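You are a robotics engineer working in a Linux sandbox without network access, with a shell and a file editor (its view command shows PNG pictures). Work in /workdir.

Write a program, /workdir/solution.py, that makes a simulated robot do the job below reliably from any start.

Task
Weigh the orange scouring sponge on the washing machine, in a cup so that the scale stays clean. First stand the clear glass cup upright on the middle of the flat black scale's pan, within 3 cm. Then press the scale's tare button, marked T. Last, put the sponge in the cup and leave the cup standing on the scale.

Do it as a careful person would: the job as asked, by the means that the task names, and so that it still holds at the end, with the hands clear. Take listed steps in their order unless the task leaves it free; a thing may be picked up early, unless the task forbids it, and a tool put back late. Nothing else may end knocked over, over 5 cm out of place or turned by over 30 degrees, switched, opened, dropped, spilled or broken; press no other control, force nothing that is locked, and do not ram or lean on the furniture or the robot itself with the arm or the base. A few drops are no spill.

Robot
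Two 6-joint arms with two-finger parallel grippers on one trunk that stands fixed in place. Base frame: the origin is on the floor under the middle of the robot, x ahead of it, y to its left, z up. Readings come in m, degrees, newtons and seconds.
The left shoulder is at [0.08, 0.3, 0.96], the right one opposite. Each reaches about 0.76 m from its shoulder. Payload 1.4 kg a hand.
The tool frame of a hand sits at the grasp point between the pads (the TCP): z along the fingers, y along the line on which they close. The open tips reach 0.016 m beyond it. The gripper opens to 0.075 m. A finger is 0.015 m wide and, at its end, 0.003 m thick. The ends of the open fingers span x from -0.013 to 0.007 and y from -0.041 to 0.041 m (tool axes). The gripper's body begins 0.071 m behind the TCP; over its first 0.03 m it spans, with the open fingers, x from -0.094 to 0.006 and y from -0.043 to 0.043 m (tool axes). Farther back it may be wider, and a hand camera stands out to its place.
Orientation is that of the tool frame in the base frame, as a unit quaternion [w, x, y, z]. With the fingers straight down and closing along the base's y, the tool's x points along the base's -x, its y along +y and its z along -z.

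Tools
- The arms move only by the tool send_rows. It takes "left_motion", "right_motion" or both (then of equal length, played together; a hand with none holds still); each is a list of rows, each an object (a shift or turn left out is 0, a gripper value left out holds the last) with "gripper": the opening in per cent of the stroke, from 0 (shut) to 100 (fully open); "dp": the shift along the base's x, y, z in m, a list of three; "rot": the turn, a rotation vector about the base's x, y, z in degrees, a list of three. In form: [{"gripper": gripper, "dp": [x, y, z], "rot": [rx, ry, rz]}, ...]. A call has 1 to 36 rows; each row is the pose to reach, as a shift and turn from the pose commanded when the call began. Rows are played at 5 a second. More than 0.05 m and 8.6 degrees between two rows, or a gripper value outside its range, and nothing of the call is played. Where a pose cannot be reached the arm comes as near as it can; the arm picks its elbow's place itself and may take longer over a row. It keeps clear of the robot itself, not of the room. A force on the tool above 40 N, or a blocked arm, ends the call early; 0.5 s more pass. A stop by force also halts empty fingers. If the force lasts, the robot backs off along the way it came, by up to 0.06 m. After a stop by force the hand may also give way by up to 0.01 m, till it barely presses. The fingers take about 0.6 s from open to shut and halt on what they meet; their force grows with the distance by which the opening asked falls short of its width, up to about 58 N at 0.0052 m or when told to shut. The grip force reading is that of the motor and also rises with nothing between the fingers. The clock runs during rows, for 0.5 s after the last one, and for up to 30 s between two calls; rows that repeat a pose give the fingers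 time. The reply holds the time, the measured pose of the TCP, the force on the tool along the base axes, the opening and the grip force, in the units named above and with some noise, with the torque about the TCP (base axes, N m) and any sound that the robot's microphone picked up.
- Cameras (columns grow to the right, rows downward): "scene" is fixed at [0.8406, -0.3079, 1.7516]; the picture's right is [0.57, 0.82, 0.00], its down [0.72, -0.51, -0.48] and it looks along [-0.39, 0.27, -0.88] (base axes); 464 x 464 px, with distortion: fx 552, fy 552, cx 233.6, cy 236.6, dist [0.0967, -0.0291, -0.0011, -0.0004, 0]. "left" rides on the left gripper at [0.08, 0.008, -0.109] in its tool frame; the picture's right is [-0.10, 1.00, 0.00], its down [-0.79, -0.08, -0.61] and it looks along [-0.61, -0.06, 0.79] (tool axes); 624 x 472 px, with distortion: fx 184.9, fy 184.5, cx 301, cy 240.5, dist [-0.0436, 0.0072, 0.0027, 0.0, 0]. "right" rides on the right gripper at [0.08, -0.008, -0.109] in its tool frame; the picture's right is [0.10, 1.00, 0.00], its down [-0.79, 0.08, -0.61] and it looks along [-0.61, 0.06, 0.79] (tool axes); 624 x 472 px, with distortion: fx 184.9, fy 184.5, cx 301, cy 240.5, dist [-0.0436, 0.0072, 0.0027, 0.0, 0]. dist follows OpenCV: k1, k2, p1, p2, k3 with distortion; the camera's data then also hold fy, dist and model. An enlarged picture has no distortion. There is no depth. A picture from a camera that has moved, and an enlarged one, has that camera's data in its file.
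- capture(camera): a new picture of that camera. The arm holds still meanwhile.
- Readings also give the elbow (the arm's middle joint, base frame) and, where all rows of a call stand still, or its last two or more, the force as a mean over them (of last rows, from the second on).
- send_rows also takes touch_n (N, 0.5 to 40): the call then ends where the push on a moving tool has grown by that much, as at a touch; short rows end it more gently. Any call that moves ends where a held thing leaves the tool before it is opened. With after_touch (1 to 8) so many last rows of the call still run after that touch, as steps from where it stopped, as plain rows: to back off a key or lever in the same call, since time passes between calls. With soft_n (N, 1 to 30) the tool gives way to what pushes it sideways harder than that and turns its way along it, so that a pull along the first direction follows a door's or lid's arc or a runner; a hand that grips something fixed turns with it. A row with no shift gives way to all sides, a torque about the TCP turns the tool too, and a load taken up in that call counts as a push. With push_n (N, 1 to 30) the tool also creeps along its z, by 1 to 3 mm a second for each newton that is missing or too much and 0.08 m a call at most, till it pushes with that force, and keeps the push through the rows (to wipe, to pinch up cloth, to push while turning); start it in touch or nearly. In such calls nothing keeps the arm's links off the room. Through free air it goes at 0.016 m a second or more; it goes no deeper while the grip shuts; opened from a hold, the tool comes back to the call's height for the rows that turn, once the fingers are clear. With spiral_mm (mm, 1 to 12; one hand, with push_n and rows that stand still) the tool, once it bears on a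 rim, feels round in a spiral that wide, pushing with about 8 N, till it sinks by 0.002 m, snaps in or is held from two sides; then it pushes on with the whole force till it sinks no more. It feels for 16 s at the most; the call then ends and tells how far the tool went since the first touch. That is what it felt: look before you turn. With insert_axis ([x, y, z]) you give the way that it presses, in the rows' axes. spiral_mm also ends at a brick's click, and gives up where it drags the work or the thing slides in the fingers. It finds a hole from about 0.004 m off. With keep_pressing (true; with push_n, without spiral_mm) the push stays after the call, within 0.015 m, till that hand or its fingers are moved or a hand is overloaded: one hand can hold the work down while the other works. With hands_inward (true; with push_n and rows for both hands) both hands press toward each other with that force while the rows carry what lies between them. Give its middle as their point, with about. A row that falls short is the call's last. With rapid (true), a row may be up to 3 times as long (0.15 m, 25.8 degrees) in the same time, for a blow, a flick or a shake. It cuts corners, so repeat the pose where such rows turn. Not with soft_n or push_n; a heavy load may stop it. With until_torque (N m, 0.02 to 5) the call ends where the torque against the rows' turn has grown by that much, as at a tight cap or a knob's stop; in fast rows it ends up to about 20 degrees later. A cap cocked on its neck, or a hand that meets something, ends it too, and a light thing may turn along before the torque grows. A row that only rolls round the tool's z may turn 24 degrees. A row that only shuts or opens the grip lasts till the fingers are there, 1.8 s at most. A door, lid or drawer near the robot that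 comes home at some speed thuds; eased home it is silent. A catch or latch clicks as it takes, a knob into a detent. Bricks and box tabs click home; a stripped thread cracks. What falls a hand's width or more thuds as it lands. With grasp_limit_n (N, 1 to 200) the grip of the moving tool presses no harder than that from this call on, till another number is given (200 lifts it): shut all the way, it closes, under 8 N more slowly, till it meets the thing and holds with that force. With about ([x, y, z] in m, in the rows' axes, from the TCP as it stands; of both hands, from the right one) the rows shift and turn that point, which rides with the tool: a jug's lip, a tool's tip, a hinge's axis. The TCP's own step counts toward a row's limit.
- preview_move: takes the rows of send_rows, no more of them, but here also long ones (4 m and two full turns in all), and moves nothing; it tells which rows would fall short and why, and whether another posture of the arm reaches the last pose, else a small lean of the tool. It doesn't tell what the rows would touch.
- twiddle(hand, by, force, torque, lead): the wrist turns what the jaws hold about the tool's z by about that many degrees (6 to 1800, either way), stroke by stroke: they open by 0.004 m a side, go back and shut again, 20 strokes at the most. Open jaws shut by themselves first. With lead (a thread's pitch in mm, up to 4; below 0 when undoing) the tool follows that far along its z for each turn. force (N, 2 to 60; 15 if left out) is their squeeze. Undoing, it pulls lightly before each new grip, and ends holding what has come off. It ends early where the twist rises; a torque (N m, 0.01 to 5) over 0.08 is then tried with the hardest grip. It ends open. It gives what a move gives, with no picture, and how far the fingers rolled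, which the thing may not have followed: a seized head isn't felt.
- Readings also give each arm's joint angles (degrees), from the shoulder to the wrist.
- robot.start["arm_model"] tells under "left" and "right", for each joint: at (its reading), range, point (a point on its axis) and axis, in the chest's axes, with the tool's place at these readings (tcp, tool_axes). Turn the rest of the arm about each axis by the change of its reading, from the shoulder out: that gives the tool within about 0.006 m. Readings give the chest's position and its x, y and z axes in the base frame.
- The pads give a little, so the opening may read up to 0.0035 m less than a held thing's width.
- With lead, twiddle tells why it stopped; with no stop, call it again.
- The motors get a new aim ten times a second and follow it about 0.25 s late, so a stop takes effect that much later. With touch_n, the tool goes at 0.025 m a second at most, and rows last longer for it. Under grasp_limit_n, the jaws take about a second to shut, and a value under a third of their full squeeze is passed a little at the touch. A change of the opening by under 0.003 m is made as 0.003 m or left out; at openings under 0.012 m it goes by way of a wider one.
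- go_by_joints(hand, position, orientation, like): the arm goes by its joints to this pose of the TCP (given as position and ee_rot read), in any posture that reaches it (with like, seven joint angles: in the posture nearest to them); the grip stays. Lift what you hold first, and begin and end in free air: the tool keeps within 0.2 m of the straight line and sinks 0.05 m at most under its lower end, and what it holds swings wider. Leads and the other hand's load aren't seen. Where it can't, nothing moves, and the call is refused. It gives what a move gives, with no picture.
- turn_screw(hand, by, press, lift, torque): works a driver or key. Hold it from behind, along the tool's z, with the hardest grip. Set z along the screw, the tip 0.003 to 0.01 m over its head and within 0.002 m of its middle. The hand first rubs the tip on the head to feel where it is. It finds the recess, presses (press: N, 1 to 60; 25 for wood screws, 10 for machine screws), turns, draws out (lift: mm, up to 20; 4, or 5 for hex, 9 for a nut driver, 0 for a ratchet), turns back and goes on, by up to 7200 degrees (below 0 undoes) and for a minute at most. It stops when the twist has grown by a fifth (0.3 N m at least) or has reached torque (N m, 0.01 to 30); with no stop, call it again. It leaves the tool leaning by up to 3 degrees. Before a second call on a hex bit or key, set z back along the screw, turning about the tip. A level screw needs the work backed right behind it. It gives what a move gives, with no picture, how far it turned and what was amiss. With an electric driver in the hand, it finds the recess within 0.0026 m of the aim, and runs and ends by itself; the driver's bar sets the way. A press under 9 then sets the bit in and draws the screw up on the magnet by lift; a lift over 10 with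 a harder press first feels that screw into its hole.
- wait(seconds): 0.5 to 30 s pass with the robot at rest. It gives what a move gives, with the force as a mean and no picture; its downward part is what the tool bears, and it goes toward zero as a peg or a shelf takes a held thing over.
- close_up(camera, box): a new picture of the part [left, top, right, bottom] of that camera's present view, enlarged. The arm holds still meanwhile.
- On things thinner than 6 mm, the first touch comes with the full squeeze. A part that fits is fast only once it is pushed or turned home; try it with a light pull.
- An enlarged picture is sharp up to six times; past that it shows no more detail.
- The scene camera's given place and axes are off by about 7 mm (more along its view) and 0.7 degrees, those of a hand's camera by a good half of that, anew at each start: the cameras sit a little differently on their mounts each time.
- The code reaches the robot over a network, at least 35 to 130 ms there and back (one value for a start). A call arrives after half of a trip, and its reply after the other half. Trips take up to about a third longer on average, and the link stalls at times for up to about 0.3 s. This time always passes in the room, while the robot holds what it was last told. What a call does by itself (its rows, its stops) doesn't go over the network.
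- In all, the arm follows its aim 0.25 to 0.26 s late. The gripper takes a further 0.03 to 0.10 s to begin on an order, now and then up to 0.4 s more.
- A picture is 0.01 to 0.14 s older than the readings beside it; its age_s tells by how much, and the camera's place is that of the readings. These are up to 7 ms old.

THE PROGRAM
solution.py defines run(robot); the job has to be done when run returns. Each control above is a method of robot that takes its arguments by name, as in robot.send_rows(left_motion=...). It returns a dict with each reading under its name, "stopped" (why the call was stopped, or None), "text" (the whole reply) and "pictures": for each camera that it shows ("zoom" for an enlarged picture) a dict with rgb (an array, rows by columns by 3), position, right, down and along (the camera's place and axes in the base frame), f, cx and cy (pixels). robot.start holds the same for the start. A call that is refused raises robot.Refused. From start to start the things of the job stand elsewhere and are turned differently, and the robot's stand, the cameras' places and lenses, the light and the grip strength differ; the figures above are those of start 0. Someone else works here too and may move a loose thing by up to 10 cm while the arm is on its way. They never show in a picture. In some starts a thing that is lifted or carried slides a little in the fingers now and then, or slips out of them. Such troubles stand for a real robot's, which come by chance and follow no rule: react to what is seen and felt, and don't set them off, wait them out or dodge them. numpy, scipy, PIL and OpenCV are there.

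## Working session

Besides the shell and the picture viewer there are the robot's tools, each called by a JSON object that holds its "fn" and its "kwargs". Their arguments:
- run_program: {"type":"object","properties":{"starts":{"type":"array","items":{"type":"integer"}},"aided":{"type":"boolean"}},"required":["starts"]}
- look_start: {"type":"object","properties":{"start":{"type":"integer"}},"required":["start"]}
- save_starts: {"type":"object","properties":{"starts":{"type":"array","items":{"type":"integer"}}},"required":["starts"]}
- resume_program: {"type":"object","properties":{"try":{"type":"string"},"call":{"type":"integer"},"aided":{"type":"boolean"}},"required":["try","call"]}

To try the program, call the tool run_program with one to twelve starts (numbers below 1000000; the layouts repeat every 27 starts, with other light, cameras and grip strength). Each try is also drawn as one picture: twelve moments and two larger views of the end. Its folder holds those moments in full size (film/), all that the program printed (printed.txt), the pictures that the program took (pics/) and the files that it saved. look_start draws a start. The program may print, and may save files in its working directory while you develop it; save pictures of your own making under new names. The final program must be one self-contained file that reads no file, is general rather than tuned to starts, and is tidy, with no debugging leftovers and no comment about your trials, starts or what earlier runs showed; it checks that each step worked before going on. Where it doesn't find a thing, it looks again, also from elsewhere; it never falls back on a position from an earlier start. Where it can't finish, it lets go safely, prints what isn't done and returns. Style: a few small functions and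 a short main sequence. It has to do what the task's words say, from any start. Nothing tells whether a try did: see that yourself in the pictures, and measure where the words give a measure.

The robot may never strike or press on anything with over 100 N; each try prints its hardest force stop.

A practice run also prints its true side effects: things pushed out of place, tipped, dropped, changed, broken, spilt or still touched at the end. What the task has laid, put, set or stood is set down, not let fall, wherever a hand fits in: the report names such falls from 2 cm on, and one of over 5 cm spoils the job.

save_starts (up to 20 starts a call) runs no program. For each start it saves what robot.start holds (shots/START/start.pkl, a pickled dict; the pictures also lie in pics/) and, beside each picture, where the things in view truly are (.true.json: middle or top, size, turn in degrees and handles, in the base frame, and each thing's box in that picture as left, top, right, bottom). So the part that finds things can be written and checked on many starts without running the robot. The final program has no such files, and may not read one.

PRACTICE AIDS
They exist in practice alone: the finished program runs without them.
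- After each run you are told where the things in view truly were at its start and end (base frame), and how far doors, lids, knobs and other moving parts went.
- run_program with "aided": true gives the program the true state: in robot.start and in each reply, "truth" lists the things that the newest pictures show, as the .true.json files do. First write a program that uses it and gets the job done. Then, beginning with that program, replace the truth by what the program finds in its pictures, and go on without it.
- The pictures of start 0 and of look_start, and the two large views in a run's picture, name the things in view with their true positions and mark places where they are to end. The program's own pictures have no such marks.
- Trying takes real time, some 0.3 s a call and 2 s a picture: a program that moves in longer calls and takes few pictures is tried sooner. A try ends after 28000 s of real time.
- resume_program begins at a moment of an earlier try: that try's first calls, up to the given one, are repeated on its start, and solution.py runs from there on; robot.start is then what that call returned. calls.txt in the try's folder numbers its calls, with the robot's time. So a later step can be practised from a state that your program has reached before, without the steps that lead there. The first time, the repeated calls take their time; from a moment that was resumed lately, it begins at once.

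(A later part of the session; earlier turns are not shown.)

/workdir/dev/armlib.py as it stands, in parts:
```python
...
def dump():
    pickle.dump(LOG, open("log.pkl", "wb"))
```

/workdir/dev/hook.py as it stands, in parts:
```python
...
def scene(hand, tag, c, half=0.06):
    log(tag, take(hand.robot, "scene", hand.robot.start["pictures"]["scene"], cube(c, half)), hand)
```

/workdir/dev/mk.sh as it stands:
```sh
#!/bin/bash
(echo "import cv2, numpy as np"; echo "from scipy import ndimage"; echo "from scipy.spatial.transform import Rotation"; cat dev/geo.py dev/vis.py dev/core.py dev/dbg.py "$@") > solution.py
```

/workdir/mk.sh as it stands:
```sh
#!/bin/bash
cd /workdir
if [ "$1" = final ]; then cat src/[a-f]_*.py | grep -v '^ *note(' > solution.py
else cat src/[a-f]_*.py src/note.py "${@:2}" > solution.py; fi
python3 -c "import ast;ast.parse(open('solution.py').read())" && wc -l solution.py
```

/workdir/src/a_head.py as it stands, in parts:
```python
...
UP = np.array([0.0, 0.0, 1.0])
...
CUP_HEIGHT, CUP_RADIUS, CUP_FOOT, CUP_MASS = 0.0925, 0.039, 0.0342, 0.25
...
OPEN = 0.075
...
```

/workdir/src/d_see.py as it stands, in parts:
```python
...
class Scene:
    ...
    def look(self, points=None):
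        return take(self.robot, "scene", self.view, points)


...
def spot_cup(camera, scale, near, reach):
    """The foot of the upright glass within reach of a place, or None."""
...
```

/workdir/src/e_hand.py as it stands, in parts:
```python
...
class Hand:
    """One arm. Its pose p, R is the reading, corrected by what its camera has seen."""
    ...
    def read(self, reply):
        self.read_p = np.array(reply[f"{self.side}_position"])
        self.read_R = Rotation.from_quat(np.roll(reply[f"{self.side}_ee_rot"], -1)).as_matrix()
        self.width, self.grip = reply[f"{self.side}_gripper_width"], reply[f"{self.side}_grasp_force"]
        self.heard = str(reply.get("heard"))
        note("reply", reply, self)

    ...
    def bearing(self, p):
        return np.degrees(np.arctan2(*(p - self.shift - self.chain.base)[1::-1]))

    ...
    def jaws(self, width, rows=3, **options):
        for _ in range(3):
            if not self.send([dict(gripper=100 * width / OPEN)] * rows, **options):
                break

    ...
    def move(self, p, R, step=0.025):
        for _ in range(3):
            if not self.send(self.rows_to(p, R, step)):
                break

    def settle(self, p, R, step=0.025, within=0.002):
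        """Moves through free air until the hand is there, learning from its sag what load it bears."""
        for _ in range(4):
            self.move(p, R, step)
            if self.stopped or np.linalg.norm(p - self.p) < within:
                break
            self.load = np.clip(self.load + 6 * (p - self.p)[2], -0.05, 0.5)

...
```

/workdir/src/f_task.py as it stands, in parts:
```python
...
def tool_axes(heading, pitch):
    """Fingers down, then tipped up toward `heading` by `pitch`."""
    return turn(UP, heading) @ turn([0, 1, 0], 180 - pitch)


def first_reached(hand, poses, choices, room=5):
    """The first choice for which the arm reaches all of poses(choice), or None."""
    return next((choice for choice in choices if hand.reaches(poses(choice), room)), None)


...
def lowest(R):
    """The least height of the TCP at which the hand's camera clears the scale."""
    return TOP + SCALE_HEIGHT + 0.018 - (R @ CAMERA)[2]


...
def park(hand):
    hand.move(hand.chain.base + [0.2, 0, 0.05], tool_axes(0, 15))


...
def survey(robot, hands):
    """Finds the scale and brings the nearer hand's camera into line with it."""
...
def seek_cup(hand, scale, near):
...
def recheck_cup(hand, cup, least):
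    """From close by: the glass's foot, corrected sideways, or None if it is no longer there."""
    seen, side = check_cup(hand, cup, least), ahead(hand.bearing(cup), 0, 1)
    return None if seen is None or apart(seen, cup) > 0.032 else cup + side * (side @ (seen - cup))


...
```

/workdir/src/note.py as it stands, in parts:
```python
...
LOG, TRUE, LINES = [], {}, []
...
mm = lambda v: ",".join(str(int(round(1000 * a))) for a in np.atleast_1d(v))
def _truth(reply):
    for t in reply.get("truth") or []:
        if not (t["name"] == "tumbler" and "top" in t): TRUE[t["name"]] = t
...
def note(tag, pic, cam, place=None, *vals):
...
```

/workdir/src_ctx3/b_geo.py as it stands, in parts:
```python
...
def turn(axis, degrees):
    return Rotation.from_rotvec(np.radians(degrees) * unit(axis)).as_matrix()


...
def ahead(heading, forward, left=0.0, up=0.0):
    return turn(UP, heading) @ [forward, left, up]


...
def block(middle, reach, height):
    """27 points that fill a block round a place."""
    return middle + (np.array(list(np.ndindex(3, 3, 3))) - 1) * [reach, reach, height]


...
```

{"fn": "run_program", "kwargs": {"starts": [1,18,3], "aided": true}}

```text
start 1: the program ran to its end; ended at 176 s after 116 calls; force stops 0; side effects: none; picture: runs/021_start1/film.png
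truly, at the start (base frame, m): tumbler middle [0.722, 0.351, 0.896], turned 111.0 degrees; kitchen scale pan top [0.678, 0.17, 0.868], turned -90.0 degrees; kitchen scale tare button middle [0.574, 0.115, 0.869], slid to -0.0 (shut 0.0, open 0.002); scouring sponge middle [0.684, 0.023, 0.884]; tumbler top [0.722, 0.351, 0.862], turned 111.0 degrees; detergent drawer middle [0.557, 0.353, 0.767], slid to -0.0 (shut 0.0, open 0.13); washing machine programme dial middle [0.499, 0.155, 0.768], turned to 0.0 degrees (shut 0.0, open 300.0); washing machine start button middle [0.503, -0.095, 0.776], slid to -0.0 (shut 0.0, open 0.004); kitchen scale middle [0.66, 0.17, 0.859], turned -90.0 degrees; soap basket middle [0.685, 0.022, 0.88], turned -78.0 degrees; hand soap bottle middle [0.73, -0.078, 0.922], turned -90.0 degrees; hand soap pump middle [0.73, -0.096, 1.025], slid to -0.0 (shut 0.0, open 0.013)
truly, at the end (base frame, m): tumbler middle [0.664, 0.173, 0.914], turned 115.0 degrees; kitchen scale pan top [0.678, 0.17, 0.868], turned -90.0 degrees; kitchen scale tare button middle [0.574, 0.115, 0.869], slid to -0.0 (shut 0.0, open 0.002); scouring sponge middle [0.664, 0.173, 0.922]; tumbler top [0.664, 0.173, 0.88], turned 115.0 degrees; washing machine programme dial middle [0.499, 0.155, 0.768], turned to 0.0 degrees (shut 0.0, open 300.0); detergent drawer middle [0.557, 0.353, 0.767], slid to -0.0 (shut 0.0, open 0.13); kitchen scale middle [0.66, 0.17, 0.859], turned -90.0 degrees
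truly, parts that move: kitchen scale tare button slides from 0 (shut) to 2 (open) mm: -0 at the start, -0 to 2 on the way, -0 at the end; detergent drawer slides from 0 (shut) to 130 (open) mm: -0 at the start, -0 to -0 on the way, -0 at the end; washing machine programme dial turns from 0 (shut) to 300 (open) degrees: 0 at the start, 0 to 0 on the way, 0 at the end; washing machine start button slides from 0 (shut) to 4 (open) mm: -0 at the start, -0 to -0 on the way, -0 at the end; hand soap pump slides from 0 (shut) to 13 (open) mm: -0 at the start, -0 to -0 on the way, -0 at the end; washing machine door turns from 0 (shut) to 92 (open) degrees: -0 at the start, -0 to -0 on the way, -0 at the end
Done: the sponge is in the glass on the tared scale.

start 18: the program ran to its end; ended at 418 s after 285 calls; force stops 0; side effects: none; picture: runs/021_start18/film.png
truly, at the start (base frame, m): tumbler middle [0.793, -0.047, 0.896], turned -177.0 degrees; kitchen scale pan top [0.6, -0.147, 0.868], turned -135.0 degrees; kitchen scale tare button middle [0.487, -0.112, 0.869], slid to -0.0 (shut 0.0, open 0.002); scouring sponge middle [0.5, -0.255, 0.884]; tumbler top [0.793, -0.047, 0.862], turned -177.0 degrees; washing machine start button middle [0.288, -0.211, 0.776], slid to -0.0 (shut 0.0, open 0.004); hand soap bottle middle [0.461, -0.359, 0.922], turned -135.0 degrees; soap basket middle [0.5, -0.257, 0.88], turned -123.0 degrees; hand soap pump middle [0.448, -0.372, 1.025], slid to -0.0 (shut 0.0, open 0.013); washing powder box middle [0.527, -0.416, 0.956], turned -135.0 degrees; kitchen scale middle [0.587, -0.134, 0.859], turned -135.0 degrees; washing machine programme dial middle [0.463, -0.031, 0.768], turned to 0.0 degrees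 (shut 0.0, open 300.0); rag box middle [0.693, -0.46, 0.951], turned -135.0 degrees; detergent drawer middle [0.644, 0.068, 0.767], slid to -0.0 (shut 0.0, open 0.13)
truly, at the end (base frame, m): tumbler middle [0.816, -0.091, 0.896], turned -165.0 degrees; kitchen scale pan top [0.599, -0.147, 0.868], turned -135.0 degrees; kitchen scale tare button middle [0.487, -0.112, 0.869], slid to -0.0 (shut 0.0, open 0.002); scouring sponge middle [0.5, -0.255, 0.884]; tumbler top [0.816, -0.091, 0.862], turned -165.0 degrees; hand soap pump middle [0.448, -0.372, 1.025], slid to -0.0 (shut 0.0, open 0.013); hand soap bottle middle [0.461, -0.359, 0.922], turned -135.0 degrees; washing machine start button middle [0.288, -0.211, 0.776], slid to -0.0 (shut 0.0, open 0.004); soap basket middle [0.5, -0.257, 0.88], turned -123.0 degrees; washing powder box middle [0.527, -0.416, 0.956], turned -135.0 degrees; kitchen scale middle [0.587, -0.134, 0.859], turned -135.0 degrees; washing machine programme dial middle [0.463, -0.031, 0.768], turned to 0.0 degrees (shut 0.0, open 300.0)
truly, parts that move: kitchen scale tare button slides from 0 (shut) to 2 (open) mm: -0 at the start, -0 to -0 on the way, -0 at the end; washing machine start button slides from 0 (shut) to 4 (open) mm: -0 at the start, -0 to -0 on the way, -0 at the end; hand soap pump slides from 0 (shut) to 13 (open) mm: -0 at the start, -0 to -0 on the way, -0 at the end; washing machine programme dial turns from 0 (shut) to 300 (open) degrees: 0 at the start, 0 to 0 on the way, 0 at the end; detergent drawer slides from 0 (shut) to 130 (open) mm: -0 at the start, -0 to -0 on the way, -0 at the end
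Not done: the glass does not stand on the middle of the pan

start 3: the program ran to its end; ended at 142 s after 104 calls; force stops 0; side effects: none; picture: runs/021_start3/film.png
truly, at the start (base frame, m): tumbler middle [0.59, 0.507, 0.896], turned 142.0 degrees; kitchen scale pan top [0.528, 0.32, 0.868], turned -90.0 degrees; kitchen scale tare button middle [0.424, 0.265, 0.869], slid to -0.0 (shut 0.0, open 0.002); scouring sponge middle [0.534, 0.173, 0.884]; tumbler top [0.59, 0.507, 0.862], turned 142.0 degrees; washing machine programme dial middle [0.349, 0.305, 0.768], turned to 0.0 degrees (shut 0.0, open 300.0); kitchen scale middle [0.51, 0.32, 0.859], turned -90.0 degrees; detergent drawer middle [0.407, 0.503, 0.767], slid to -0.0 (shut 0.0, open 0.13); soap basket middle [0.535, 0.172, 0.88], turned -78.0 degrees; washing machine start button middle [0.353, 0.055, 0.776], slid to -0.0 (shut 0.0, open 0.004); hand soap bottle middle [0.58, 0.072, 0.922], turned -90.0 degrees; hand soap pump middle [0.58, 0.054, 1.025], slid to -0.0 (shut 0.0, open 0.013); washing powder box middle [0.667, 0.078, 0.956], turned -90.0 degrees; washing machine door middle [0.346, 0.304, 0.455], turned to -0.0 degrees (shut 0.0, open 92.0)
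truly, at the end (base frame, m): tumbler middle [0.538, 0.313, 0.914], turned 118.0 degrees; kitchen scale pan top [0.528, 0.32, 0.868], turned -90.0 degrees; kitchen scale tare button middle [0.424, 0.265, 0.869], slid to -0.0 (shut 0.0, open 0.002); scouring sponge middle [0.538, 0.311, 0.916]; tumbler top [0.538, 0.313, 0.88], turned 118.0 degrees; washing machine programme dial middle [0.349, 0.305, 0.768], turned to 0.0 degrees (shut 0.0, open 300.0); kitchen scale middle [0.51, 0.32, 0.859], turned -90.0 degrees; soap basket middle [0.535, 0.172, 0.88], turned -78.0 degrees; detergent drawer middle [0.407, 0.503, 0.767], slid to -0.0 (shut 0.0, open 0.13); washing machine start button middle [0.353, 0.055, 0.776], slid to -0.0 (shut 0.0, open 0.004); hand soap pump middle [0.58, 0.054, 1.025], slid to -0.0 (shut 0.0, open 0.013); hand soap bottle middle [0.58, 0.072, 0.922], turned -90.0 degrees
truly, parts that move: kitchen scale tare button slides from 0 (shut) to 2 (open) mm: -0 at the start, -0 to 2 on the way, -0 at the end; washing machine programme dial turns from 0 (shut) to 300 (open) degrees: 0 at the start, 0 to 0 on the way, 0 at the end; detergent drawer slides from 0 (shut) to 130 (open) mm: -0 at the start, -0 to -0 on the way, -0 at the end; washing machine start button slides from 0 (shut) to 4 (open) mm: -0 at the start, -0 to -0 on the way, -0 at the end; hand soap pump slides from 0 (shut) to 13 (open) mm: -0 at the start, -0 to -0 on the way, -0 at the end; washing machine door turns from 0 (shut) to 92 (open) degrees: -0 at the start, -0 to -0 on the way, -0 at the end
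Done: the sponge is in the glass on the tared scale.
```

```bash
cd /workdir && cat runs/021_start1/notes.txt | sed -n '7,200p'; echo == 3;  grep -v "^locate\|^cup H\|^scale\|^mount" runs/021_start3/notes.txt; echo == 18; grep -v "^locate" runs/021_start18/notes.txt | cut -c1-70
```

```text
cup H 0.68 at 717,347,850 err -5,-4,0 tilt 0
cup H 0.69 at 717,353,848 err -5,2,-2 tilt 0
rim H 55.0 off -1,0,-3 w 7 g 48.7 F [ 7. -0.  2.] L 0
lift H off -1,0,-3 w 6 g 31.0 F [11. -1.  1.] L 250
carry H off -2,-2,2 w 6 g 24.3 F [-3.  1. -3.] L 250
cup H 0.5 at 683,168,882 err 10,4,-7 tilt 4
down H off -2,-1,-7 w 6 g 23.3 F [ 1.  1. -1.] L 250
down H off -4,-1,-8 w 6 g 23.7 F [-10.   2.  -3.] L 0
locate H 0.56 1.71 -0.28 -3.23 0.15 -0.26 0.15
cup H 0.61 at 653,178,869 err -5,6,1 tilt 0
cup H 0.61 at 660,174,866 err 2,2,-2 tilt 0
rim H 50.0 off 1,2,-5 w 6 g 50.4 F [-1.  1.  0.] L -2
lift H off -2,0,-4 w 6 g 49.6 F [-4.  2. -4.] L 250
carry H off -1,-1,0 w 6 g 49.0 F [ 7. -2.  1.] L 278
cup H 0.43 at 677,167,882 err -1,6,3 tilt 4
down H off -1,-2,3 w 6 g 49.2 F [-14.   3.  -6.] L 278
down H off -2,-1,2 w 6 g 48.9 F [-9.  2. -3.] L 0
locate H 0.52 1.24 -0.46 -0.9 -0.03 0.04 0.07
cup H 0.61 at 667,173,871 err -5,6,3 tilt 0
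locate H 0.8 4.42 -0.55 2.05 0.65 0.05 -0.68
   ! 83.4 None click w 1
press H 35.0 off 0,0,-2 w 1 g 0.1 F [-4.  2.  1.] L 28
locate H 0.56 -5.89 0.66 -1.55 -0.47 -0.07 0.72
cup H 0.6 at 668,173,871 err -4,6,3 tilt 0
fill H 0.0 0.0 | sp 41,-138,-76 top -46 cup 672,167,914 0
sponge S 1.1 0.92 at 682,28,914 err -2,5,-2
sponge H 1.78 0.86 at 684,32,918 err 0,9,2
sponge H 1.62 0.98 at 694,24,912 err 10,1,-4
sentry H 65.0 off 4,-1,8 w 60 g 0.0 F [ 7. -2.  2.] L -50
sdown H 65.0 55.88 off 0,1,-2 w 60 g 0.1 F [-2.  0. -0.] L -50 | sp-tcp 23,-11,19 bk 695,18,880 -79.0
side S
   ! 119.8 stopped in row 1 (left hand): the held thing left the tool; the comman None w 18
sgrip H off 0,1,1 w 18 g 7.3 F [ 0. -0.  1.] L -50
slift H | sp-tcp 24,-4,26 bk 693,20,880 -78.0
cup H 0.12 at 656,185,861 err -16,18,-7 tilt 0
held H 65.0 82.0 off -1,-1,-3 w 18 g 7.5 F [-4.  0. -2.] L -1 | sp -30,2,95 top 134 cup 672,167,914 0
held H off -1,-1,-1 w 18 g 7.5 F [-2.  1. -2.] L 23 | sp -30,3,84 top 123 cup 672,167,914 0
into H off -1,-1,-6 w 18 g 7.7 F [ 1. -1. -0.] L 23 | sp -30,4,35 top 74 cup 672,167,914 0
locate H 0.52 -0.9 -2.28 1.09 0.27 0.11 -0.04
cup H 0.54 at 668,174,870 err -4,7,2 tilt 0
fill H 0.17 0.16 | sp -3,1,13 top 59 cup 672,167,914 0
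poke H 57.0 off 0,0,-7 w 16 g 0.0 F [14. -2.  4.] L 0 | sp -3,1,12 top 58 cup 672,167,914 0
poke H 57.0 off 8,-2,18 w 16 g 0.1 F [-1.  0.  0.] L 0 | sp -11,2,20 top 60 cup 672,167,914 0
poke H 57.0 off 9,-3,16 w 16 g 0.0 F [ 8. -2.  3.] L 0 | sp -13,-1,-28 top 13 cup 645,175,924 28
locate H 0.53 4.43 1.26 -2.71 -0.56 0.02 -0.21
cup H 0.61 at 660,178,871 err -4,5,3 tilt 0
fill H 0.36 0.0 | sp 0,0,-38 top -3 cup 664,173,914 0
locate H 0.5 -1.79 2.05 1.35 0.05 -0.14 0.26
cup H 0.6 at 660,179,870 err -4,6,2 tilt 0
== 3
cups S 0.48 0.39 0.39
cup S 0.65 at 560,502,841 err -30,-5,-9 tilt 0
cups H 0.52 0.5 0.17
rim H 48.0 off 1,2,3 w 6 g 27.8 F [-1. -1.  0.] L 30
lift H off 1,-1,-2 w 6 g 26.9 F [12.  3. -1.] L 250
carry H off 1,-1,2 w 6 g 26.5 F [ 2.  1. -1.] L 268
down H off 4,-2,7 w 6 g 26.9 F [-1. -0. -2.] L 268
down H off 5,-3,6 w 6 g 27.2 F [-1.  1. -2.] L 0
   ! 67.5 None click w 0
press H 30.0 off 0,0,-2 w 0 g 15.1 F [-3.  1.  3.] L 5
fill H 0.0 0.0 | sp -8,-141,-76 top -46 cup 535,314,914 0
sponge S 0.87 0.87 at 507,163,914 err -27,-10,-2
sponge H 1.76 1.0 at 510,158,912 err -24,-15,-4
sponge H 2.03 0.96 at 507,158,915 err -27,-15,-1
sentry H 18.0 off -1,0,0 w 55 g 0.0 F [1. 1. 0.] L 5
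sdown H 18.0 62.24 off -1,0,-4 w 55 g 0.1 F [-8.  2. -2.] L 5 | sp-tcp 3,30,22 bk 535,172,880 -78.0
side S
sgrip H off -1,1,-4 w 20 g 10.1 F [-1.  0. -1.] L 5
slift H | sp-tcp 2,32,23 bk 535,172,880 -78.0
held H 18.0 63.0 off -2,-1,1 w 20 g 9.5 F [-4. -1. -2.] L 5 | sp -3,-1,66 top 111 cup 535,314,914 0
held H off -1,-1,-1 w 20 g 10.3 F [-4. -0. -2.] L 29 | sp 2,1,49 top 94 cup 535,314,914 0
into H off 2,0,3 w 20 g 10.2 F [-0. -1. -2.] L 29 | sp 5,2,10 top 55 cup 535,314,914 0
fill H 0.27 0.14 | sp 4,1,12 top 58 cup 535,314,914 0
poke H 26.0 off 1,1,2 w 16 g 0.1 F [-10.  -0.  -5.] L 0 | sp 3,0,11 top 55 cup 535,314,914 0
poke H 26.0 off 13,1,17 w 16 g 0.1 F [0. 1. 2.] L 0 | sp 0,-1,4 top 43 cup 535,314,914 0
poke H 26.0 off 3,1,4 w 16 g 0.1 F [-6. -0. -1.] L 0 | sp 0,-2,-45 top -8 cup 538,313,914 0
fill H 0.31 0.0 | sp 0,-2,-44 top -8 cup 538,313,914 0
== 18
scale S 0.56 0.81 at 594,-137,868
mount H 1.0 -5.91 4.71 3.31
cups S 0.55 0.33 0.33
cup S 0.68 at 798,-46,843 err 5,1,-7 tilt 0
cup H 0.62 at 805,-47,851 err 12,0,1 tilt 0
cup H 0.53 at 804,-48,849 err 11,-1,-1 tilt 0
cup H 0.47 at 812,-46,856 err 19,1,6 tilt 0
drag H 76.0 -0.04 -0.01 0.0 off -13,-3,7 w 75 g 0.1 F [ 2.  1. -1.] L 
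drag2 H 76.0 off -13,-4,-2 w 69 g 0.3 F [-1. -0. -1.] L -13
cup H 0.16 at 749,-75,850 err -50,-31,0 tilt 0
cups H 0.47 0.46 0.25
cup H 0.62 at 810,-42,851 err 11,2,1 tilt 0
cup H 0.5 at 813,-47,849 err 14,-3,-1 tilt 0
cup H 0.48 at 807,-48,851 err 8,-4,1 tilt 0
drag H 76.0 -0.04 -0.01 0.0 off -17,-6,-1 w 75 g 0.1 F [ 7.  2. -2.] L
drag2 H 76.0 off -17,-5,-1 w 69 g 0.1 F [ 6.  2. -2.] L 47
cup H 0.32 at 783,-54,860 err -17,-11,10 tilt 0
cups H 0.48 0.48 0.25
cup H 0.63 at 808,-42,853 err 8,1,3 tilt 0
cup H 0.5 at 812,-44,850 err 12,-1,0 tilt 0
cup H 0.46 at 807,-50,853 err 7,-7,3 tilt 0
drag H 76.0 -0.04 -0.01 0.0 off -17,-5,5 w 75 g 0.0 F [-3. -0.  1.] L 
drag2 H 76.0 off -17,-5,5 w 68 g 0.8 F [-2. -1.  1.] L -13
cup H 0.15 at 752,-76,851 err -49,-33,1 tilt 0
cups H 0.43 0.42 0.26
cup H 0.64 at 803,-45,855 err 2,-2,5 tilt 0
cup H 0.5 at 812,-45,850 err 11,-2,0 tilt 0
cup H 0.48 at 809,-48,850 err 8,-5,0 tilt 0
drag H 76.0 -0.04 -0.01 0.0 off -14,-4,-3 w 75 g 0.1 F [-4. -1.  2.] L
drag2 H 76.0 off -13,-4,0 w 68 g 0.2 F [-2. -0.  1.] L -1
cup H 0.15 at 751,-73,850 err -50,-30,0 tilt 0
cups H 0.45 0.42 0.28
cup H 0.63 at 803,-44,855 err 2,-1,5 tilt 0
cup H 0.5 at 815,-46,850 err 14,-3,0 tilt 0
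cup H 0.48 at 821,-42,855 err 20,1,5 tilt 0
drag H 76.0 -0.04 -0.01 0.0 off -12,-4,-2 w 75 g 0.0 F [-2. -0.  2.] L
drag2 H 76.0 off -12,-4,-2 w 68 g 0.1 F [-1.  1.  1.] L -16
cup H 0.16 at 744,-76,853 err -57,-33,3 tilt 0
cups H 0.46 0.44 0.28
cup H 0.64 at 813,-41,851 err 12,2,1 tilt 0
cup H 0.25 at 833,-51,857 err 52,52,7 tilt 0
cup H 0.17 at 818,-25,858 err 37,78,8 tilt 0
cups H 0.46 0.38 0.16
cup H 0.63 at 783,-104,855 err 2,-1,5 tilt 0
cup H 0.53 at 796,-107,848 err 15,-4,-2 tilt 0
cup H 0.38 at 804,-102,850 err 23,1,0 tilt 0
drag H 67.0 -0.04 0.02 0.0 off 0,1,0 w 75 g 0.0 F [-1. -1. -2.] L 16
drag2 H 67.0 off 0,0,2 w 68 g 0.1 F [ 4. -0.  0.] L 16
cup H 0.15 at 732,-68,847 err -54,34,-3 tilt 0
cups H 0.44 0.24 0.17
cup H 0.61 at 789,-103,854 err 3,-1,4 tilt 0
cup H 0.5 at 800,-105,849 err 14,-3,-1 tilt 0
cup H 0.46 at 812,-100,853 err 26,2,3 tilt 0
drag H 69.0 -0.04 0.02 0.0 off 0,0,-1 w 75 g 0.1 F [-1.  1. -0.] L -9
   ! 216.6 stopped in row 3 (right hand): the held thing left the tool
drag2 H 69.0 off 0,0,-2 w 69 g 1.6 F [ 0. -0.  0.] L -9
cup H 0.14 at 750,-103,854 err -44,-4,4 tilt 0
cups H 0.39 0.36 0.16
cup H 0.6 at 806,-99,851 err 12,0,1 tilt 0
cup H 0.51 at 805,-101,849 err 11,-2,-1 tilt 0
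cup H 0.41 at 821,-99,856 err 27,0,6 tilt 0
drag H 76.0 -0.04 -0.0 0.0 off -2,0,-4 w 75 g 0.1 F [-3. -1. -0.] L 5
   ! 248.3 stopped in row 3 (right hand): the held thing left the tool
drag2 H 76.0 off -2,1,-4 w 68 g 0.3 F [ 0. -0.  0.] L 5
cup H 0.22 at 751,-104,852 err -64,-11,2 tilt 0
cups H 0.42 0.41 0.29
cup H 0.6 at 825,-92,853 err 10,1,3 tilt 0
cup H 0.5 at 830,-99,849 err 15,-6,-1 tilt 0
cup H 0.45 at 836,-97,858 err 21,-4,8 tilt 0
drag H 76.0 -0.04 -0.01 0.0 off -16,-4,7 w 75 g 0.1 F [-2. -1.  0.] L 
drag2 H 76.0 off -16,-4,3 w 69 g 0.4 F [ 2.  1. -0.] L -5
cup H 0.2 at 769,-101,847 err -47,-7,-3 tilt 0
cups H 0.41 0.39 0.2
cup H 0.6 at 818,-95,855 err 2,-1,5 tilt 0
cup H 0.51 at 828,-96,850 err 12,-2,0 tilt 0
cup H 0.49 at 836,-96,855 err 20,-2,5 tilt 0
drag H 76.0 -0.04 -0.01 0.0 off -12,-2,6 w 75 g 0.3 F [-6. -0.  1.] L 
drag2 H 76.0 off -11,-2,13 w 69 g 0.0 F [-2. -0.  1.] L 36
cup H 0.21 at 765,-102,848 err -51,-8,-2 tilt 0
cups H 0.45 0.45 0.25
cup H 0.61 at 819,-95,855 err 3,-1,5 tilt 0
cup H 0.56 at 832,-96,848 err 16,-2,-2 tilt 0
cup H 0.49 at 838,-96,855 err 22,-2,5 tilt 0
drag H 76.0 -0.04 -0.01 0.0 off -13,-2,-5 w 75 g 0.0 F [ 5.  2. -1.] L
drag2 H 76.0 off -12,-3,2 w 68 g 0.1 F [-3. -0.  0.] L 25
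cup H 0.2 at 759,-103,850 err -57,-10,0 tilt 0
cups H 0.42 0.41 0.27
cup H 0.61 at 821,-94,855 err 5,-1,5 tilt 0
cup H 0.51 at 831,-97,849 err 15,-4,-1 tilt 0
cup H 0.49 at 837,-94,855 err 21,-1,5 tilt 0
drag H 76.0 -0.04 -0.01 0.0 off -13,-3,0 w 75 g 0.1 F [-4.  0.  2.] L 
drag2 H 76.0 off -13,-3,-3 w 68 g 0.0 F [-1. -1. -1.] L 13
cup H 0.18 at 771,-102,846 err -45,-11,-4 tilt 0
cups H 0.41 0.4 0.22
cup H 0.58 at 826,-90,852 err 10,1,2 tilt 0
cup H 0.56 at 831,-95,848 err 15,-4,-2 tilt 0
cup H 0.46 at 836,-95,857 err 20,-4,7 tilt 0
drag H 76.0 -0.04 -0.01 0.0 off -20,-4,0 w 75 g 0.0 F [-4. -2.  2.] L 
drag2 H 76.0 off -19,-5,-2 w 68 g 0.0 F [-4. -0. -0.] L -2
```

```bash
cd /workdir && cat > dev/e12.py <<'EOF'

def tc(hand):
    _truth(hand.robot.wait(seconds=0.5)); c = TRUE["tumbler"]
    return f"cup {mm(c['centre'])} tilt {c['tilt']}"
def run(robot):
    hands = [Hand(robot, side) for side in ("left", "right")]
    for hand in hands: park(hand)
    hand, scale = survey(robot, hands)
    cup = seek_cup(hand, scale, spot_cup(Scene(robot), scale, scale[0], 0.33))
    heading = hand.bearing(cup); scene = Scene(robot)
    def pose(pitch, back=0.0, up=0.0):
        R = tool_axes(heading, pitch) @ turn(UP, 105)
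        return cup + ahead(heading, -0.037 - back, 0, CUP_HEIGHT + up + 0.004) + (0.026 - 0.015) * R[:, 2], R
    pitch = first_reached(hand, lambda pitch: [pose(pitch), pose(pitch, 0, 0.03)], range(30, 80), 3)
    print("pitch", pitch, tc(hand))
    hand.jaws(0, grasp_limit_n=10)
    hand.move(*pose(pitch, 0.06, 0.08))
    hand.settle(*pose(pitch, 0, 0.03), step=0.012)
    note("side", scene.look(block(cup + 0.06 * UP, 0.07, 0.05)), scene); note("side", hand.look(), hand)
    hand.move(*pose(pitch), step=0.005)
    print("down", mm(hand.p - pose(pitch)[0]), tc(hand))
    note("side", scene.look(block(cup + 0.06 * UP, 0.07, 0.05)), scene); note("side", hand.look(), hand)
    for back in (0.012, 0.024, 0.036):
        hand.move(*pose(pitch, back), step=0.003)
        print("back", back, mm(hand.p - pose(pitch, back)[0]), tc(hand))
        note("side", scene.look(block(cup + 0.06 * UP, 0.07, 0.05)), scene)
    hand.move(*pose(pitch, 0.036, 0.04), step=0.005)
    print("up", tc(hand))
    pickle.dump(LOG, open("log.pkl", "wb"))
EOF
bash mk.sh dbg dev/e12.py
```

```text
918 solution.py
```

{"fn": "run_program", "kwargs": {"starts": [18], "aided": true}}

```text
start 18: the program ran to its end; ended at 53 s after 38 calls; force stops 0; side effects: none; picture: runs/022_start18/film.png
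truly, at the start (base frame, m): tumbler middle [0.793, -0.047, 0.896], turned -177.0 degrees; kitchen scale pan top [0.6, -0.147, 0.868], turned -135.0 degrees; kitchen scale tare button middle [0.487, -0.112, 0.869], slid to -0.0 (shut 0.0, open 0.002); scouring sponge middle [0.5, -0.255, 0.884]; tumbler top [0.793, -0.047, 0.862], turned -177.0 degrees; washing machine start button middle [0.288, -0.211, 0.776], slid to -0.0 (shut 0.0, open 0.004); hand soap bottle middle [0.461, -0.359, 0.922], turned -135.0 degrees; soap basket middle [0.5, -0.257, 0.88], turned -123.0 degrees; hand soap pump middle [0.448, -0.372, 1.025], slid to -0.0 (shut 0.0, open 0.013); washing powder box middle [0.527, -0.416, 0.956], turned -135.0 degrees; kitchen scale middle [0.587, -0.134, 0.859], turned -135.0 degrees; washing machine programme dial middle [0.463, -0.031, 0.768], turned to 0.0 degrees (shut 0.0, open 300.0); rag box middle [0.693, -0.46, 0.951], turned -135.0 degrees; detergent drawer middle [0.644, 0.068, 0.767], slid to -0.0 (shut 0.0, open 0.13)
truly, at the end (base frame, m): tumbler middle [0.793, -0.047, 0.896], turned -177.0 degrees; kitchen scale pan top [0.6, -0.147, 0.868], turned -135.0 degrees; kitchen scale tare button middle [0.487, -0.112, 0.869], slid to -0.0 (shut 0.0, open 0.002); scouring sponge middle [0.5, -0.255, 0.884]; tumbler top [0.793, -0.047, 0.862], turned -177.0 degrees; kitchen scale middle [0.587, -0.134, 0.859], turned -135.0 degrees; detergent drawer middle [0.644, 0.068, 0.767], slid to -0.0 (shut 0.0, open 0.13); soap basket middle [0.5, -0.257, 0.88], turned -123.0 degrees; washing machine programme dial middle [0.463, -0.031, 0.768], turned to 0.0 degrees (shut 0.0, open 300.0); rag box middle [0.693, -0.46, 0.951], turned -135.0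 degrees; washing powder box middle [0.527, -0.416, 0.956], turned -135.0 degrees; hand soap bottle middle [0.461, -0.359, 0.922], turned -135.0 degrees; hand soap pump middle [0.448, -0.372, 1.025], slid to -0.0 (shut 0.0, open 0.013); large basin middle [0.682, -0.451, 1.213], turned -135.0 degrees
truly, parts that move: kitchen scale tare button slides from 0 (shut) to 2 (open) mm: -0 at the start, -0 to -0 on the way, -0 at the end; washing machine start button slides from 0 (shut) to 4 (open) mm: -0 at the start, -0 to -0 on the way, -0 at the end; hand soap pump slides from 0 (shut) to 13 (open) mm: -0 at the start, -0 to -0 on the way, -0 at the end; washing machine programme dial turns from 0 (shut) to 300 (open) degrees: 0 at the start, 0 to 0 on the way, 0 at the end; detergent drawer slides from 0 (shut) to 130 (open) mm: -0 at the start, -0 to -0 on the way, -0 at the end
pitch 73 cup 793,-47,896 tilt 0
down 2,-1,10 cup 793,-47,896 tilt 0
back 0.012 2,-2,8 cup 793,-47,896 tilt 0
back 0.024 1,1,3 cup 793,-47,896 tilt 0
back 0.036 0,1,5 cup 793,-47,896 tilt 0
up cup 793,-47,896 tilt 0
```

```bash
cd /workdir && sed -n 4,22p runs/021_start18/trace.txt | cut -c1-190; grep -n "^locate" runs/021_start18/notes.txt | head -8
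```

```text
5 t13.0 p 600,-115,1024 p-aim 0,0,-6 load 0 dq [-0.1  0.3  0.6 -0.3  0.2 -0.1] q [18. 46. 24. 70.  2. -1.] J [18.5, 46.1, 0.0, 37.6, 56.4, 88.4, -0.6] w 75
7 t15.7 p 599,-117,1026 p-aim 0,0,-6 load 0 dq [-0.1  0.2  0.8 -0.4  0.2 -0.2] q [19. 46. 24. 70.  2. -1.] J [18.5, 46.1, 0.0, 37.6, 56.4, 88.4, -0.6] w 75
7 t18.6 p 733,-72,987 p-aim 1,-1,0 load 0 dq [-0.1  0.3 -0.5  0.4 -0.1  0.1] q [19. 57. 36. 15.  1. -0.] J [18.6, 57.0, 0.0, 49.4, 1.2, 89.2, -0.5] w 75
8 t20.6 p 756,-64,943 p-aim 0,1,0 load 0 dq [ 0.1 -0.   0.1 -0.1 -0.3  0.1] q [19. 68. 24. 15.  1. -0.] J [18.7, 68.5, 0.0, 37.5, 1.5, 89.1, -0.5] w 75
9 t23.0 p 768,-62,940 p-aim 1,0,0 load 0 dq [ 0.   0.   0.  -0.2 -0.2  0.1] q [19. 78.  6. 24.  1. -1.] J [18.6, 79.8, 0.0, 15.5, 12.2, 89.1, -0.5] w 75
9 t24.8 p 767,-62,940 p-aim 0,0,-1 load 12 dq [-0.  -0.   0.   0.4 -0.   0.1] q [19. 78.  6. 24.  1. -0.] J [18.5, 79.6, 0.0, 15.5, 12.6, 88.9, -0.5] w 75
9 t26.6 p 767,-61,942 p-aim -1,0,-1 load 25 dq [ 0.1  0.   0.   0.3 -0.2 -0. ] q [19. 78.  6. 24.  1. -1.] J [18.6, 79.3, 0.0, 15.9, 12.2, 89.1, -0.6] w 75
9 t28.4 p 768,-60,949 p-aim 0,1,5 load 27 dq [ 0.1 -0.5  0.   0.3 -0.1  0. ] q [19. 77.  6. 24.  1. -1.] J [18.6, 78.6, 0.0, 16.4, 11.9, 88.9, -0.6] w 75
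10 t29.8 p 768,-61,940 p-aim 0,0,-4 load -13 dq [ 0.  -1.   2.9 -1.8 -0.1 -0. ] q [19. 77.  9. 22.  1. -1.] J [18.6, 77.1, 0.0, 21.3, 8.8, 88.9, -0.6] w 69
10 t30.8 p 768,-61,940 p-aim 0,0,-4 load -13 dq [ 0.  -1.   2.8 -1.7 -0.1 -0. ] q [19. 77.  9. 22.  1. -1.] J [18.6, 77.1, 0.0, 21.3, 8.8, 88.9, -0.6] w 69
11 t34.4 p 723,-76,934 p-aim -1,0,-6 load -13 dq [ 0.   0.2  0.4 -0.2  0.1 -0. ] q [19. 56. 48.  3.  1. -1.] J [18.6, 56.5, 0.0, 62.0, -10.2, 88.8, -0.6] w 69
11 t35.8 p 723,-77,934 p-aim -1,-1,-5 load -13 dq [-0.1  0.2  0.4 -0.1  0.2 -0. ] q [18. 56. 48.  4.  1. -1.] J [18.5, 56.5, 0.0, 62.0, -10.2, 88.7, -0.6] w 75
11 t37.6 p 689,-88,971 p-aim -1,0,-1 load -13 dq [-0.  -0.1  0.2  0.2  0.   0.1] q [18. 45. 61.  3.  1. -1.] J [18.4, 44.7, 0.0, 74.4, -10.2, 88.7, -0.5] w 75
11 t40.4 p 602,-119,1030 p-aim 1,-1,1 load -13 dq [-0.   0.7 -1.4  0.9 -0.2 -0.1] q [19. 47. 21. 71.  0. -1.] J [18.7, 47.4, 0.0, 34.7, 57.7, 89.7, -0.9] w 75
15 t43.6 p 604,-119,1029 p-aim 1,-1,0 load -13 dq [-0.   0.6 -1.3  0.8 -0.2 -0. ] q [19. 47. 21. 71.  0. -1.] J [18.7, 47.4, 0.0, 34.7, 57.7, 89.7, -0.9] w 75
15 t46.6 p 737,-68,985 p-aim 0,-1,-1 load -13 dq [-0.1 -0.1  0.1  0.1  0.2  0.1] q [19. 59. 32. 17.  1. -1.] J [19.0, 58.8, 0.0, 46.1, 3.0, 89.1, -0.6] w 75
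16 t48.7 p 763,-63,941 p-aim 0,1,0 load -13 dq [ 0.1  0.2 -0.5  0.2 -0.2  0.1] q [19. 72. 17. 19.  1. -1.] J [18.6, 72.2, 0.0, 30.4, 5.0, 88.8, -0.7] w 75
17 t51.3 p 769,-61,939 p-aim 0,1,2 load -13 dq [ 0.1 -1.1  2.3 -1.8 -0.2  0. ] q [19. 77.  8. 22.  1. -1.] J [18.7, 77.5, 0.0, 20.5, 9.2, 88.9, -0.7] w 75
17 t53.2 p 768,-61,942 p-aim -1,0,2 load 4 dq [ 0.1 -0.6  0.5  0.2 -0.1 -0. ] q [19. 77.  6. 24.  1. -1.] J [18.6, 77.7, 0.0, 19.0, 10.8, 88.9, -0.8] w 75
3:locate H 0.78 -3.07 -1.25 -7.52 -0.38 3.56 0.86
6:locate H 0.55 0.43 2.13 -2.03 -0.99 -0.31 -0.07
12:locate H 0.53 -1.4 0.49 0.44 -0.1 -0.13 -0.01
20:locate H 0.53 1.56 0.12 -0.88 0.05 0.17 0.04
28:locate H 0.56 0.72 0.05 0.06 0.06 -0.02 0.05
36:locate H 0.54 -1.63 -1.48 0.69 0.01 -0.04 -0.12
44:locate H 0.54 -0.07 0.12 -0.15 0.01 0.01 0.04
49:locate H 0.53 -3.02 0.34 1.17 -0.01 -0.15 -0.09
```

```bash
cd /workdir && cat > dev/e13.py <<'EOF'

def run(robot):
    hands = [Hand(robot, side) for side in ("left", "right")]
    for hand in hands: park(hand)
    hand, scale = survey(robot, hands)
    cup = seek_cup(hand, scale, spot_cup(Scene(robot), scale, scale[0], 0.33))
    heading = hand.bearing(cup); A = turn(UP, heading); c0 = np.array(TRUE["tumbler"]["centre"]); scene = Scene(robot)
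    def now():
        hand.read(robot.wait(seconds=0.5)); return A.T @ (np.array(TRUE["tumbler"]["centre"]) - c0)
    def tc():
        d = now(); c = TRUE["tumbler"]
        return f"[{mm(d[:2])} y{c['yaw']:.0f} t{c['tilt']} w{1000*hand.width:.1f} g{hand.grip:.0f}]"
    def pose(pitch, back=0.0, up=0.0):
        R = tool_axes(heading, pitch)
        return np.r_[cup[:2], lowest(R)] + ahead(heading, -0.022 - back, 0, up), R
    hand.jaws(OPEN)
    pitch = 76
    for back, up in ((0.05, 0.045), (0.03, 0.0)):
        hand.settle(*pose(pitch, back, up), within=0.003)
        seen = recheck_cup(hand, cup, 0.28); cup = cup if seen is None else seen
    for pitch, width, limit in TRIALS:
        out = [pitch, width, limit]
        hand.settle(*pose(pitch, 0.02), step=0.005, within=0.003)
        hand.move(*pose(pitch), step=0.003)
        out += ["tcp", mm(A.T @ (hand.p - pose(pitch)[0])), tc()]
        note("side", hand.look(block(hand.p, 0.05, 0.02)), hand); note("side", scene.look(block(cup + 0.06 * UP, 0.05, 0.04)), scene)
        hand.jaws(width, 5, grasp_limit_n=limit); out.append(tc())
        p = hand.p
        hand.move(p + ahead(heading, -0.015, 0, 0.0), pose(pitch)[1], step=0.003); out += ["pull", mm(A.T @ (hand.p - p)), tc()]
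        hand.jaws(OPEN); out.append(tc())
        print(*out)
    pickle.dump(LOG, open("log.pkl", "wb"))
TRIALS = [(76, 0.072, 2), (76, 0.072, 10), (76, 0.069, 3), (75, 0.072, 5), (74, 0.072, 5), (76, 0.072, 20), (76, 0.072, 1), (77, 0.072, 5)]
EOF
bash mk.sh dbg dev/e13.py
```

```text
922 solution.py
```

{"fn": "run_program", "kwargs": {"starts": [18,26], "aided": true}}

```text
start 18: the program ran to its end; ended at 169 s after 127 calls; force stops 0; side effects: none; picture: runs/023_start18/film.png
truly, at the start (base frame, m): tumbler middle [0.793, -0.047, 0.896], turned -177.0 degrees; kitchen scale pan top [0.6, -0.147, 0.868], turned -135.0 degrees; kitchen scale tare button middle [0.487, -0.112, 0.869], slid to -0.0 (shut 0.0, open 0.002); scouring sponge middle [0.5, -0.255, 0.884]; tumbler top [0.793, -0.047, 0.862], turned -177.0 degrees; washing machine start button middle [0.288, -0.211, 0.776], slid to -0.0 (shut 0.0, open 0.004); hand soap bottle middle [0.461, -0.359, 0.922], turned -135.0 degrees; soap basket middle [0.5, -0.257, 0.88], turned -123.0 degrees; hand soap pump middle [0.448, -0.372, 1.025], slid to -0.0 (shut 0.0, open 0.013); washing powder box middle [0.527, -0.416, 0.956], turned -135.0 degrees; kitchen scale middle [0.587, -0.134, 0.859], turned -135.0 degrees; washing machine programme dial middle [0.463, -0.031, 0.768], turned to 0.0 degrees (shut 0.0, open 300.0); rag box middle [0.693, -0.46, 0.951], turned -135.0 degrees; detergent drawer middle [0.644, 0.068, 0.767], slid to -0.0 (shut 0.0, open 0.13)
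truly, at the end (base frame, m): tumbler middle [0.791, -0.051, 0.896], turned -177.0 degrees; kitchen scale pan top [0.6, -0.147, 0.868], turned -135.0 degrees; kitchen scale tare button middle [0.487, -0.112, 0.869], slid to -0.0 (shut 0.0, open 0.002); scouring sponge middle [0.5, -0.255, 0.884]; tumbler top [0.791, -0.051, 0.862], turned -177.0 degrees; kitchen scale middle [0.587, -0.134, 0.859], turned -135.0 degrees; detergent drawer middle [0.644, 0.068, 0.767], slid to -0.0 (shut 0.0, open 0.13); soap basket middle [0.5, -0.257, 0.88], turned -123.0 degrees; washing machine programme dial middle [0.463, -0.031, 0.768], turned to 0.0 degrees (shut 0.0, open 300.0); rag box middle [0.693, -0.46, 0.951], turned -135.0 degrees; hand soap bottle middle [0.461, -0.359, 0.922], turned -135.0 degrees; washing powder box middle [0.527, -0.416, 0.956], turned -135.0 degrees; hand soap pump middle [0.448, -0.372, 1.025], slid to -0.0 (shut 0.0, open 0.013)
truly, parts that move: kitchen scale tare button slides from 0 (shut) to 2 (open) mm: -0 at the start, -0 to -0 on the way, -0 at the end; washing machine start button slides from 0 (shut) to 4 (open) mm: -0 at the start, -0 to -0 on the way, -0 at the end; hand soap pump slides from 0 (shut) to 13 (open) mm: -0 at the start, -0 to -0 on the way, -0 at the end; washing machine programme dial turns from 0 (shut) to 300 (open) degrees: 0 at the start, 0 to 0 on the way, 0 at the end; detergent drawer slides from 0 (shut) to 130 (open) mm: -0 at the start, -0 to -0 on the way, -0 at the end
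76 0.072 2 tcp -19,1,-4 [0,0 y-177 t0 w75.0 g0] [1,0 y-177 t0 w74.2 g6] pull -16,0,-4 [-22,-1 y-177 t0 w73.9 g5] [-22,-1 y-177 t0 w75.0 g0]
76 0.072 10 tcp -19,0,-4 [1,-1 y-176 t0 w75.0 g0] [1,-1 y-176 t0 w73.9 g11] pull -16,1,-4 [-22,-1 y-176 t0 w73.6 g10] [-22,-1 y-176 t0 w73.6 g11]
76 0.069 3 tcp -19,1,-3 [2,-2 y-176 t0 w73.6 g9] [2,-1 y-176 t0 w73.6 g7] pull -15,0,-4 [-21,-1 y-176 t0 w73.6 g6] [-21,-1 y-176 t0 w75.0 g0]
75 0.072 5 tcp -15,2,12 [-19,-1 y-175 t0 w75.0 g0] [-19,-1 y-175 t0 w72.0 g0] pull -13,1,-2 [-19,-1 y-175 t0 w72.0 g0] [-19,-1 y-175 t0 w75.0 g0]
74 0.072 5 tcp -22,0,-1 [-4,-2 y-174 t0 w75.0 g0] [-5,-2 y-174 t0 w73.4 g8] pull -17,0,-4 [-29,-2 y-174 t0 w73.4 g8] [-29,-2 y-174 t0 w73.4 g7]
76 0.072 20 tcp -20,2,-5 [-5,-2 y-174 t6 w72.8 g5] [-5,-2 y-174 t6 w72.8 g5] pull -16,-1,-7 [-26,-2 y-174 t3 w72.8 g4] [-26,-2 y-174 t3 w72.8 g5]
76 0.072 1 tcp -18,0,-4 [-2,-2 y-174 t5 w72.5 g3] [-2,-2 y-174 t5 w72.5 g3] pull -15,-1,-6 [-21,-1 y-174 t2 w72.5 g2] [-21,-1 y-174 t2 w72.5 g2]
77 0.072 5 tcp -16,0,5 [-3,-3 y-177 t0 w75.0 g0] [-3,-3 y-177 t0 w72.0 g0] pull -18,-1,-10 [-3,-3 y-177 t0 w72.0 g0] [-3,-3 y-177 t0 w75.0 g0]

start 26: the program ran to its end; ended at 151 s after 121 calls; force stops 0; side effects: none; picture: runs/023_start26/film.png
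truly, at the start (base frame, m): tumbler middle [0.78, -0.04, 0.896], turned 105.0 degrees; kitchen scale pan top [0.6, -0.147, 0.868], turned -135.0 degrees; kitchen scale tare button middle [0.487, -0.112, 0.869], slid to -0.0 (shut 0.0, open 0.002); scouring sponge middle [0.5, -0.255, 0.884]; tumbler top [0.78, -0.04, 0.862], turned 105.0 degrees; hand soap bottle middle [0.461, -0.359, 0.922], turned -135.0 degrees; soap basket middle [0.5, -0.257, 0.88], turned -123.0 degrees; hand soap pump middle [0.448, -0.372, 1.025], slid to -0.0 (shut 0.0, open 0.013); washing powder box middle [0.527, -0.416, 0.956], turned -135.0 degrees; kitchen scale middle [0.587, -0.134, 0.859], turned -135.0 degrees; washing machine programme dial middle [0.463, -0.031, 0.768], turned to 0.0 degrees (shut 0.0, open 300.0); rag box middle [0.693, -0.46, 0.951], turned -135.0 degrees; detergent drawer middle [0.644, 0.068, 0.767], slid to -0.0 (shut 0.0, open 0.13)
truly, at the end (base frame, m): tumbler middle [0.797, -0.038, 0.896], turned 107.0 degrees; kitchen scale pan top [0.6, -0.147, 0.868], turned -135.0 degrees; kitchen scale tare button middle [0.487, -0.112, 0.869], slid to -0.0 (shut 0.0, open 0.002); scouring sponge middle [0.5, -0.255, 0.884]; tumbler top [0.797, -0.038, 0.862], turned 107.0 degrees; kitchen scale middle [0.587, -0.134, 0.859], turned -135.0 degrees; detergent drawer middle [0.644, 0.068, 0.767], slid to -0.0 (shut 0.0, open 0.13); soap basket middle [0.5, -0.257, 0.88], turned -123.0 degrees; washing machine programme dial middle [0.463, -0.031, 0.768], turned to 0.0 degrees (shut 0.0, open 300.0); rag box middle [0.693, -0.46, 0.951], turned -135.0 degrees; hand soap bottle middle [0.461, -0.359, 0.922], turned -135.0 degrees; washing powder box middle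 [0.527, -0.416, 0.956], turned -135.0 degrees; hand soap pump middle [0.448, -0.372, 1.025], slid to -0.0 (shut 0.0, open 0.013)
truly, parts that move: kitchen scale tare button slides from 0 (shut) to 2 (open) mm: -0 at the start, -0 to -0 on the way, -0 at the end; hand soap pump slides from 0 (shut) to 13 (open) mm: -0 at the start, -0 to -0 on the way, -0 at the end; washing machine programme dial turns from 0 (shut) to 300 (open) degrees: 0 at the start, 0 to 0 on the way, 0 at the end; detergent drawer slides from 0 (shut) to 130 (open) mm: -0 at the start, -0 to -0 on the way, -0 at the end
76 0.072 2 tcp -1,4,2 [8,-2 y107 t0 w75.0 g0] [13,-3 y108 t0 w72.0 g1] pull -16,-2,-5 [13,-3 y108 t0 w72.0 g0] [13,-3 y108 t0 w75.0 g0]
76 0.072 10 tcp 1,2,4 [14,-3 y108 t0 w75.0 g0] [14,-4 y107 t0 w72.0 g0] pull -15,-3,-3 [14,-4 y107 t0 w72.0 g0] [14,-4 y107 t0 w75.0 g0]
76 0.069 3 tcp 1,3,3 [14,-4 y107 t0 w75.0 g0] [16,-4 y107 t0 w69.0 g0] pull -15,-1,-3 [17,-4 y107 t0 w69.0 g0] [17,-4 y107 t0 w75.0 g0]
75 0.072 5 tcp 1,4,7 [17,-4 y107 t0 w75.0 g0] [17,-4 y107 t0 w72.0 g0] pull -15,0,0 [17,-4 y107 t0 w72.0 g0] [17,-4 y107 t0 w75.0 g0]
74 0.072 5 tcp 0,3,0 [17,-4 y107 t0 w75.0 g0] [17,-4 y107 t0 w72.0 g0] pull -17,-3,-5 [17,-4 y107 t0 w72.0 g0] [17,-4 y107 t0 w75.0 g0]
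76 0.072 20 tcp 1,3,7 [17,-4 y107 t0 w75.0 g0] [17,-4 y107 t0 w72.0 g0] pull -15,-2,-1 [17,-4 y107 t0 w72.0 g0] [17,-4 y107 t0 w75.0 g0]
76 0.072 1 tcp 0,4,3 [17,-4 y107 t0 w75.0 g0] [17,-4 y107 t0 w70.9 g0] pull -15,-2,-2 [17,-4 y107 t0 w70.9 g0] [17,-4 y107 t0 w75.0 g0]
77 0.072 5 tcp 0,3,2 [17,-4 y107 t0 w75.0 g0] [17,-4 y107 t0 w70.9 g0] pull -16,-2,-3 [17,-4 y107 t0 w70.9 g0] [17,-4 y107 t0 w75.0 g0]
```

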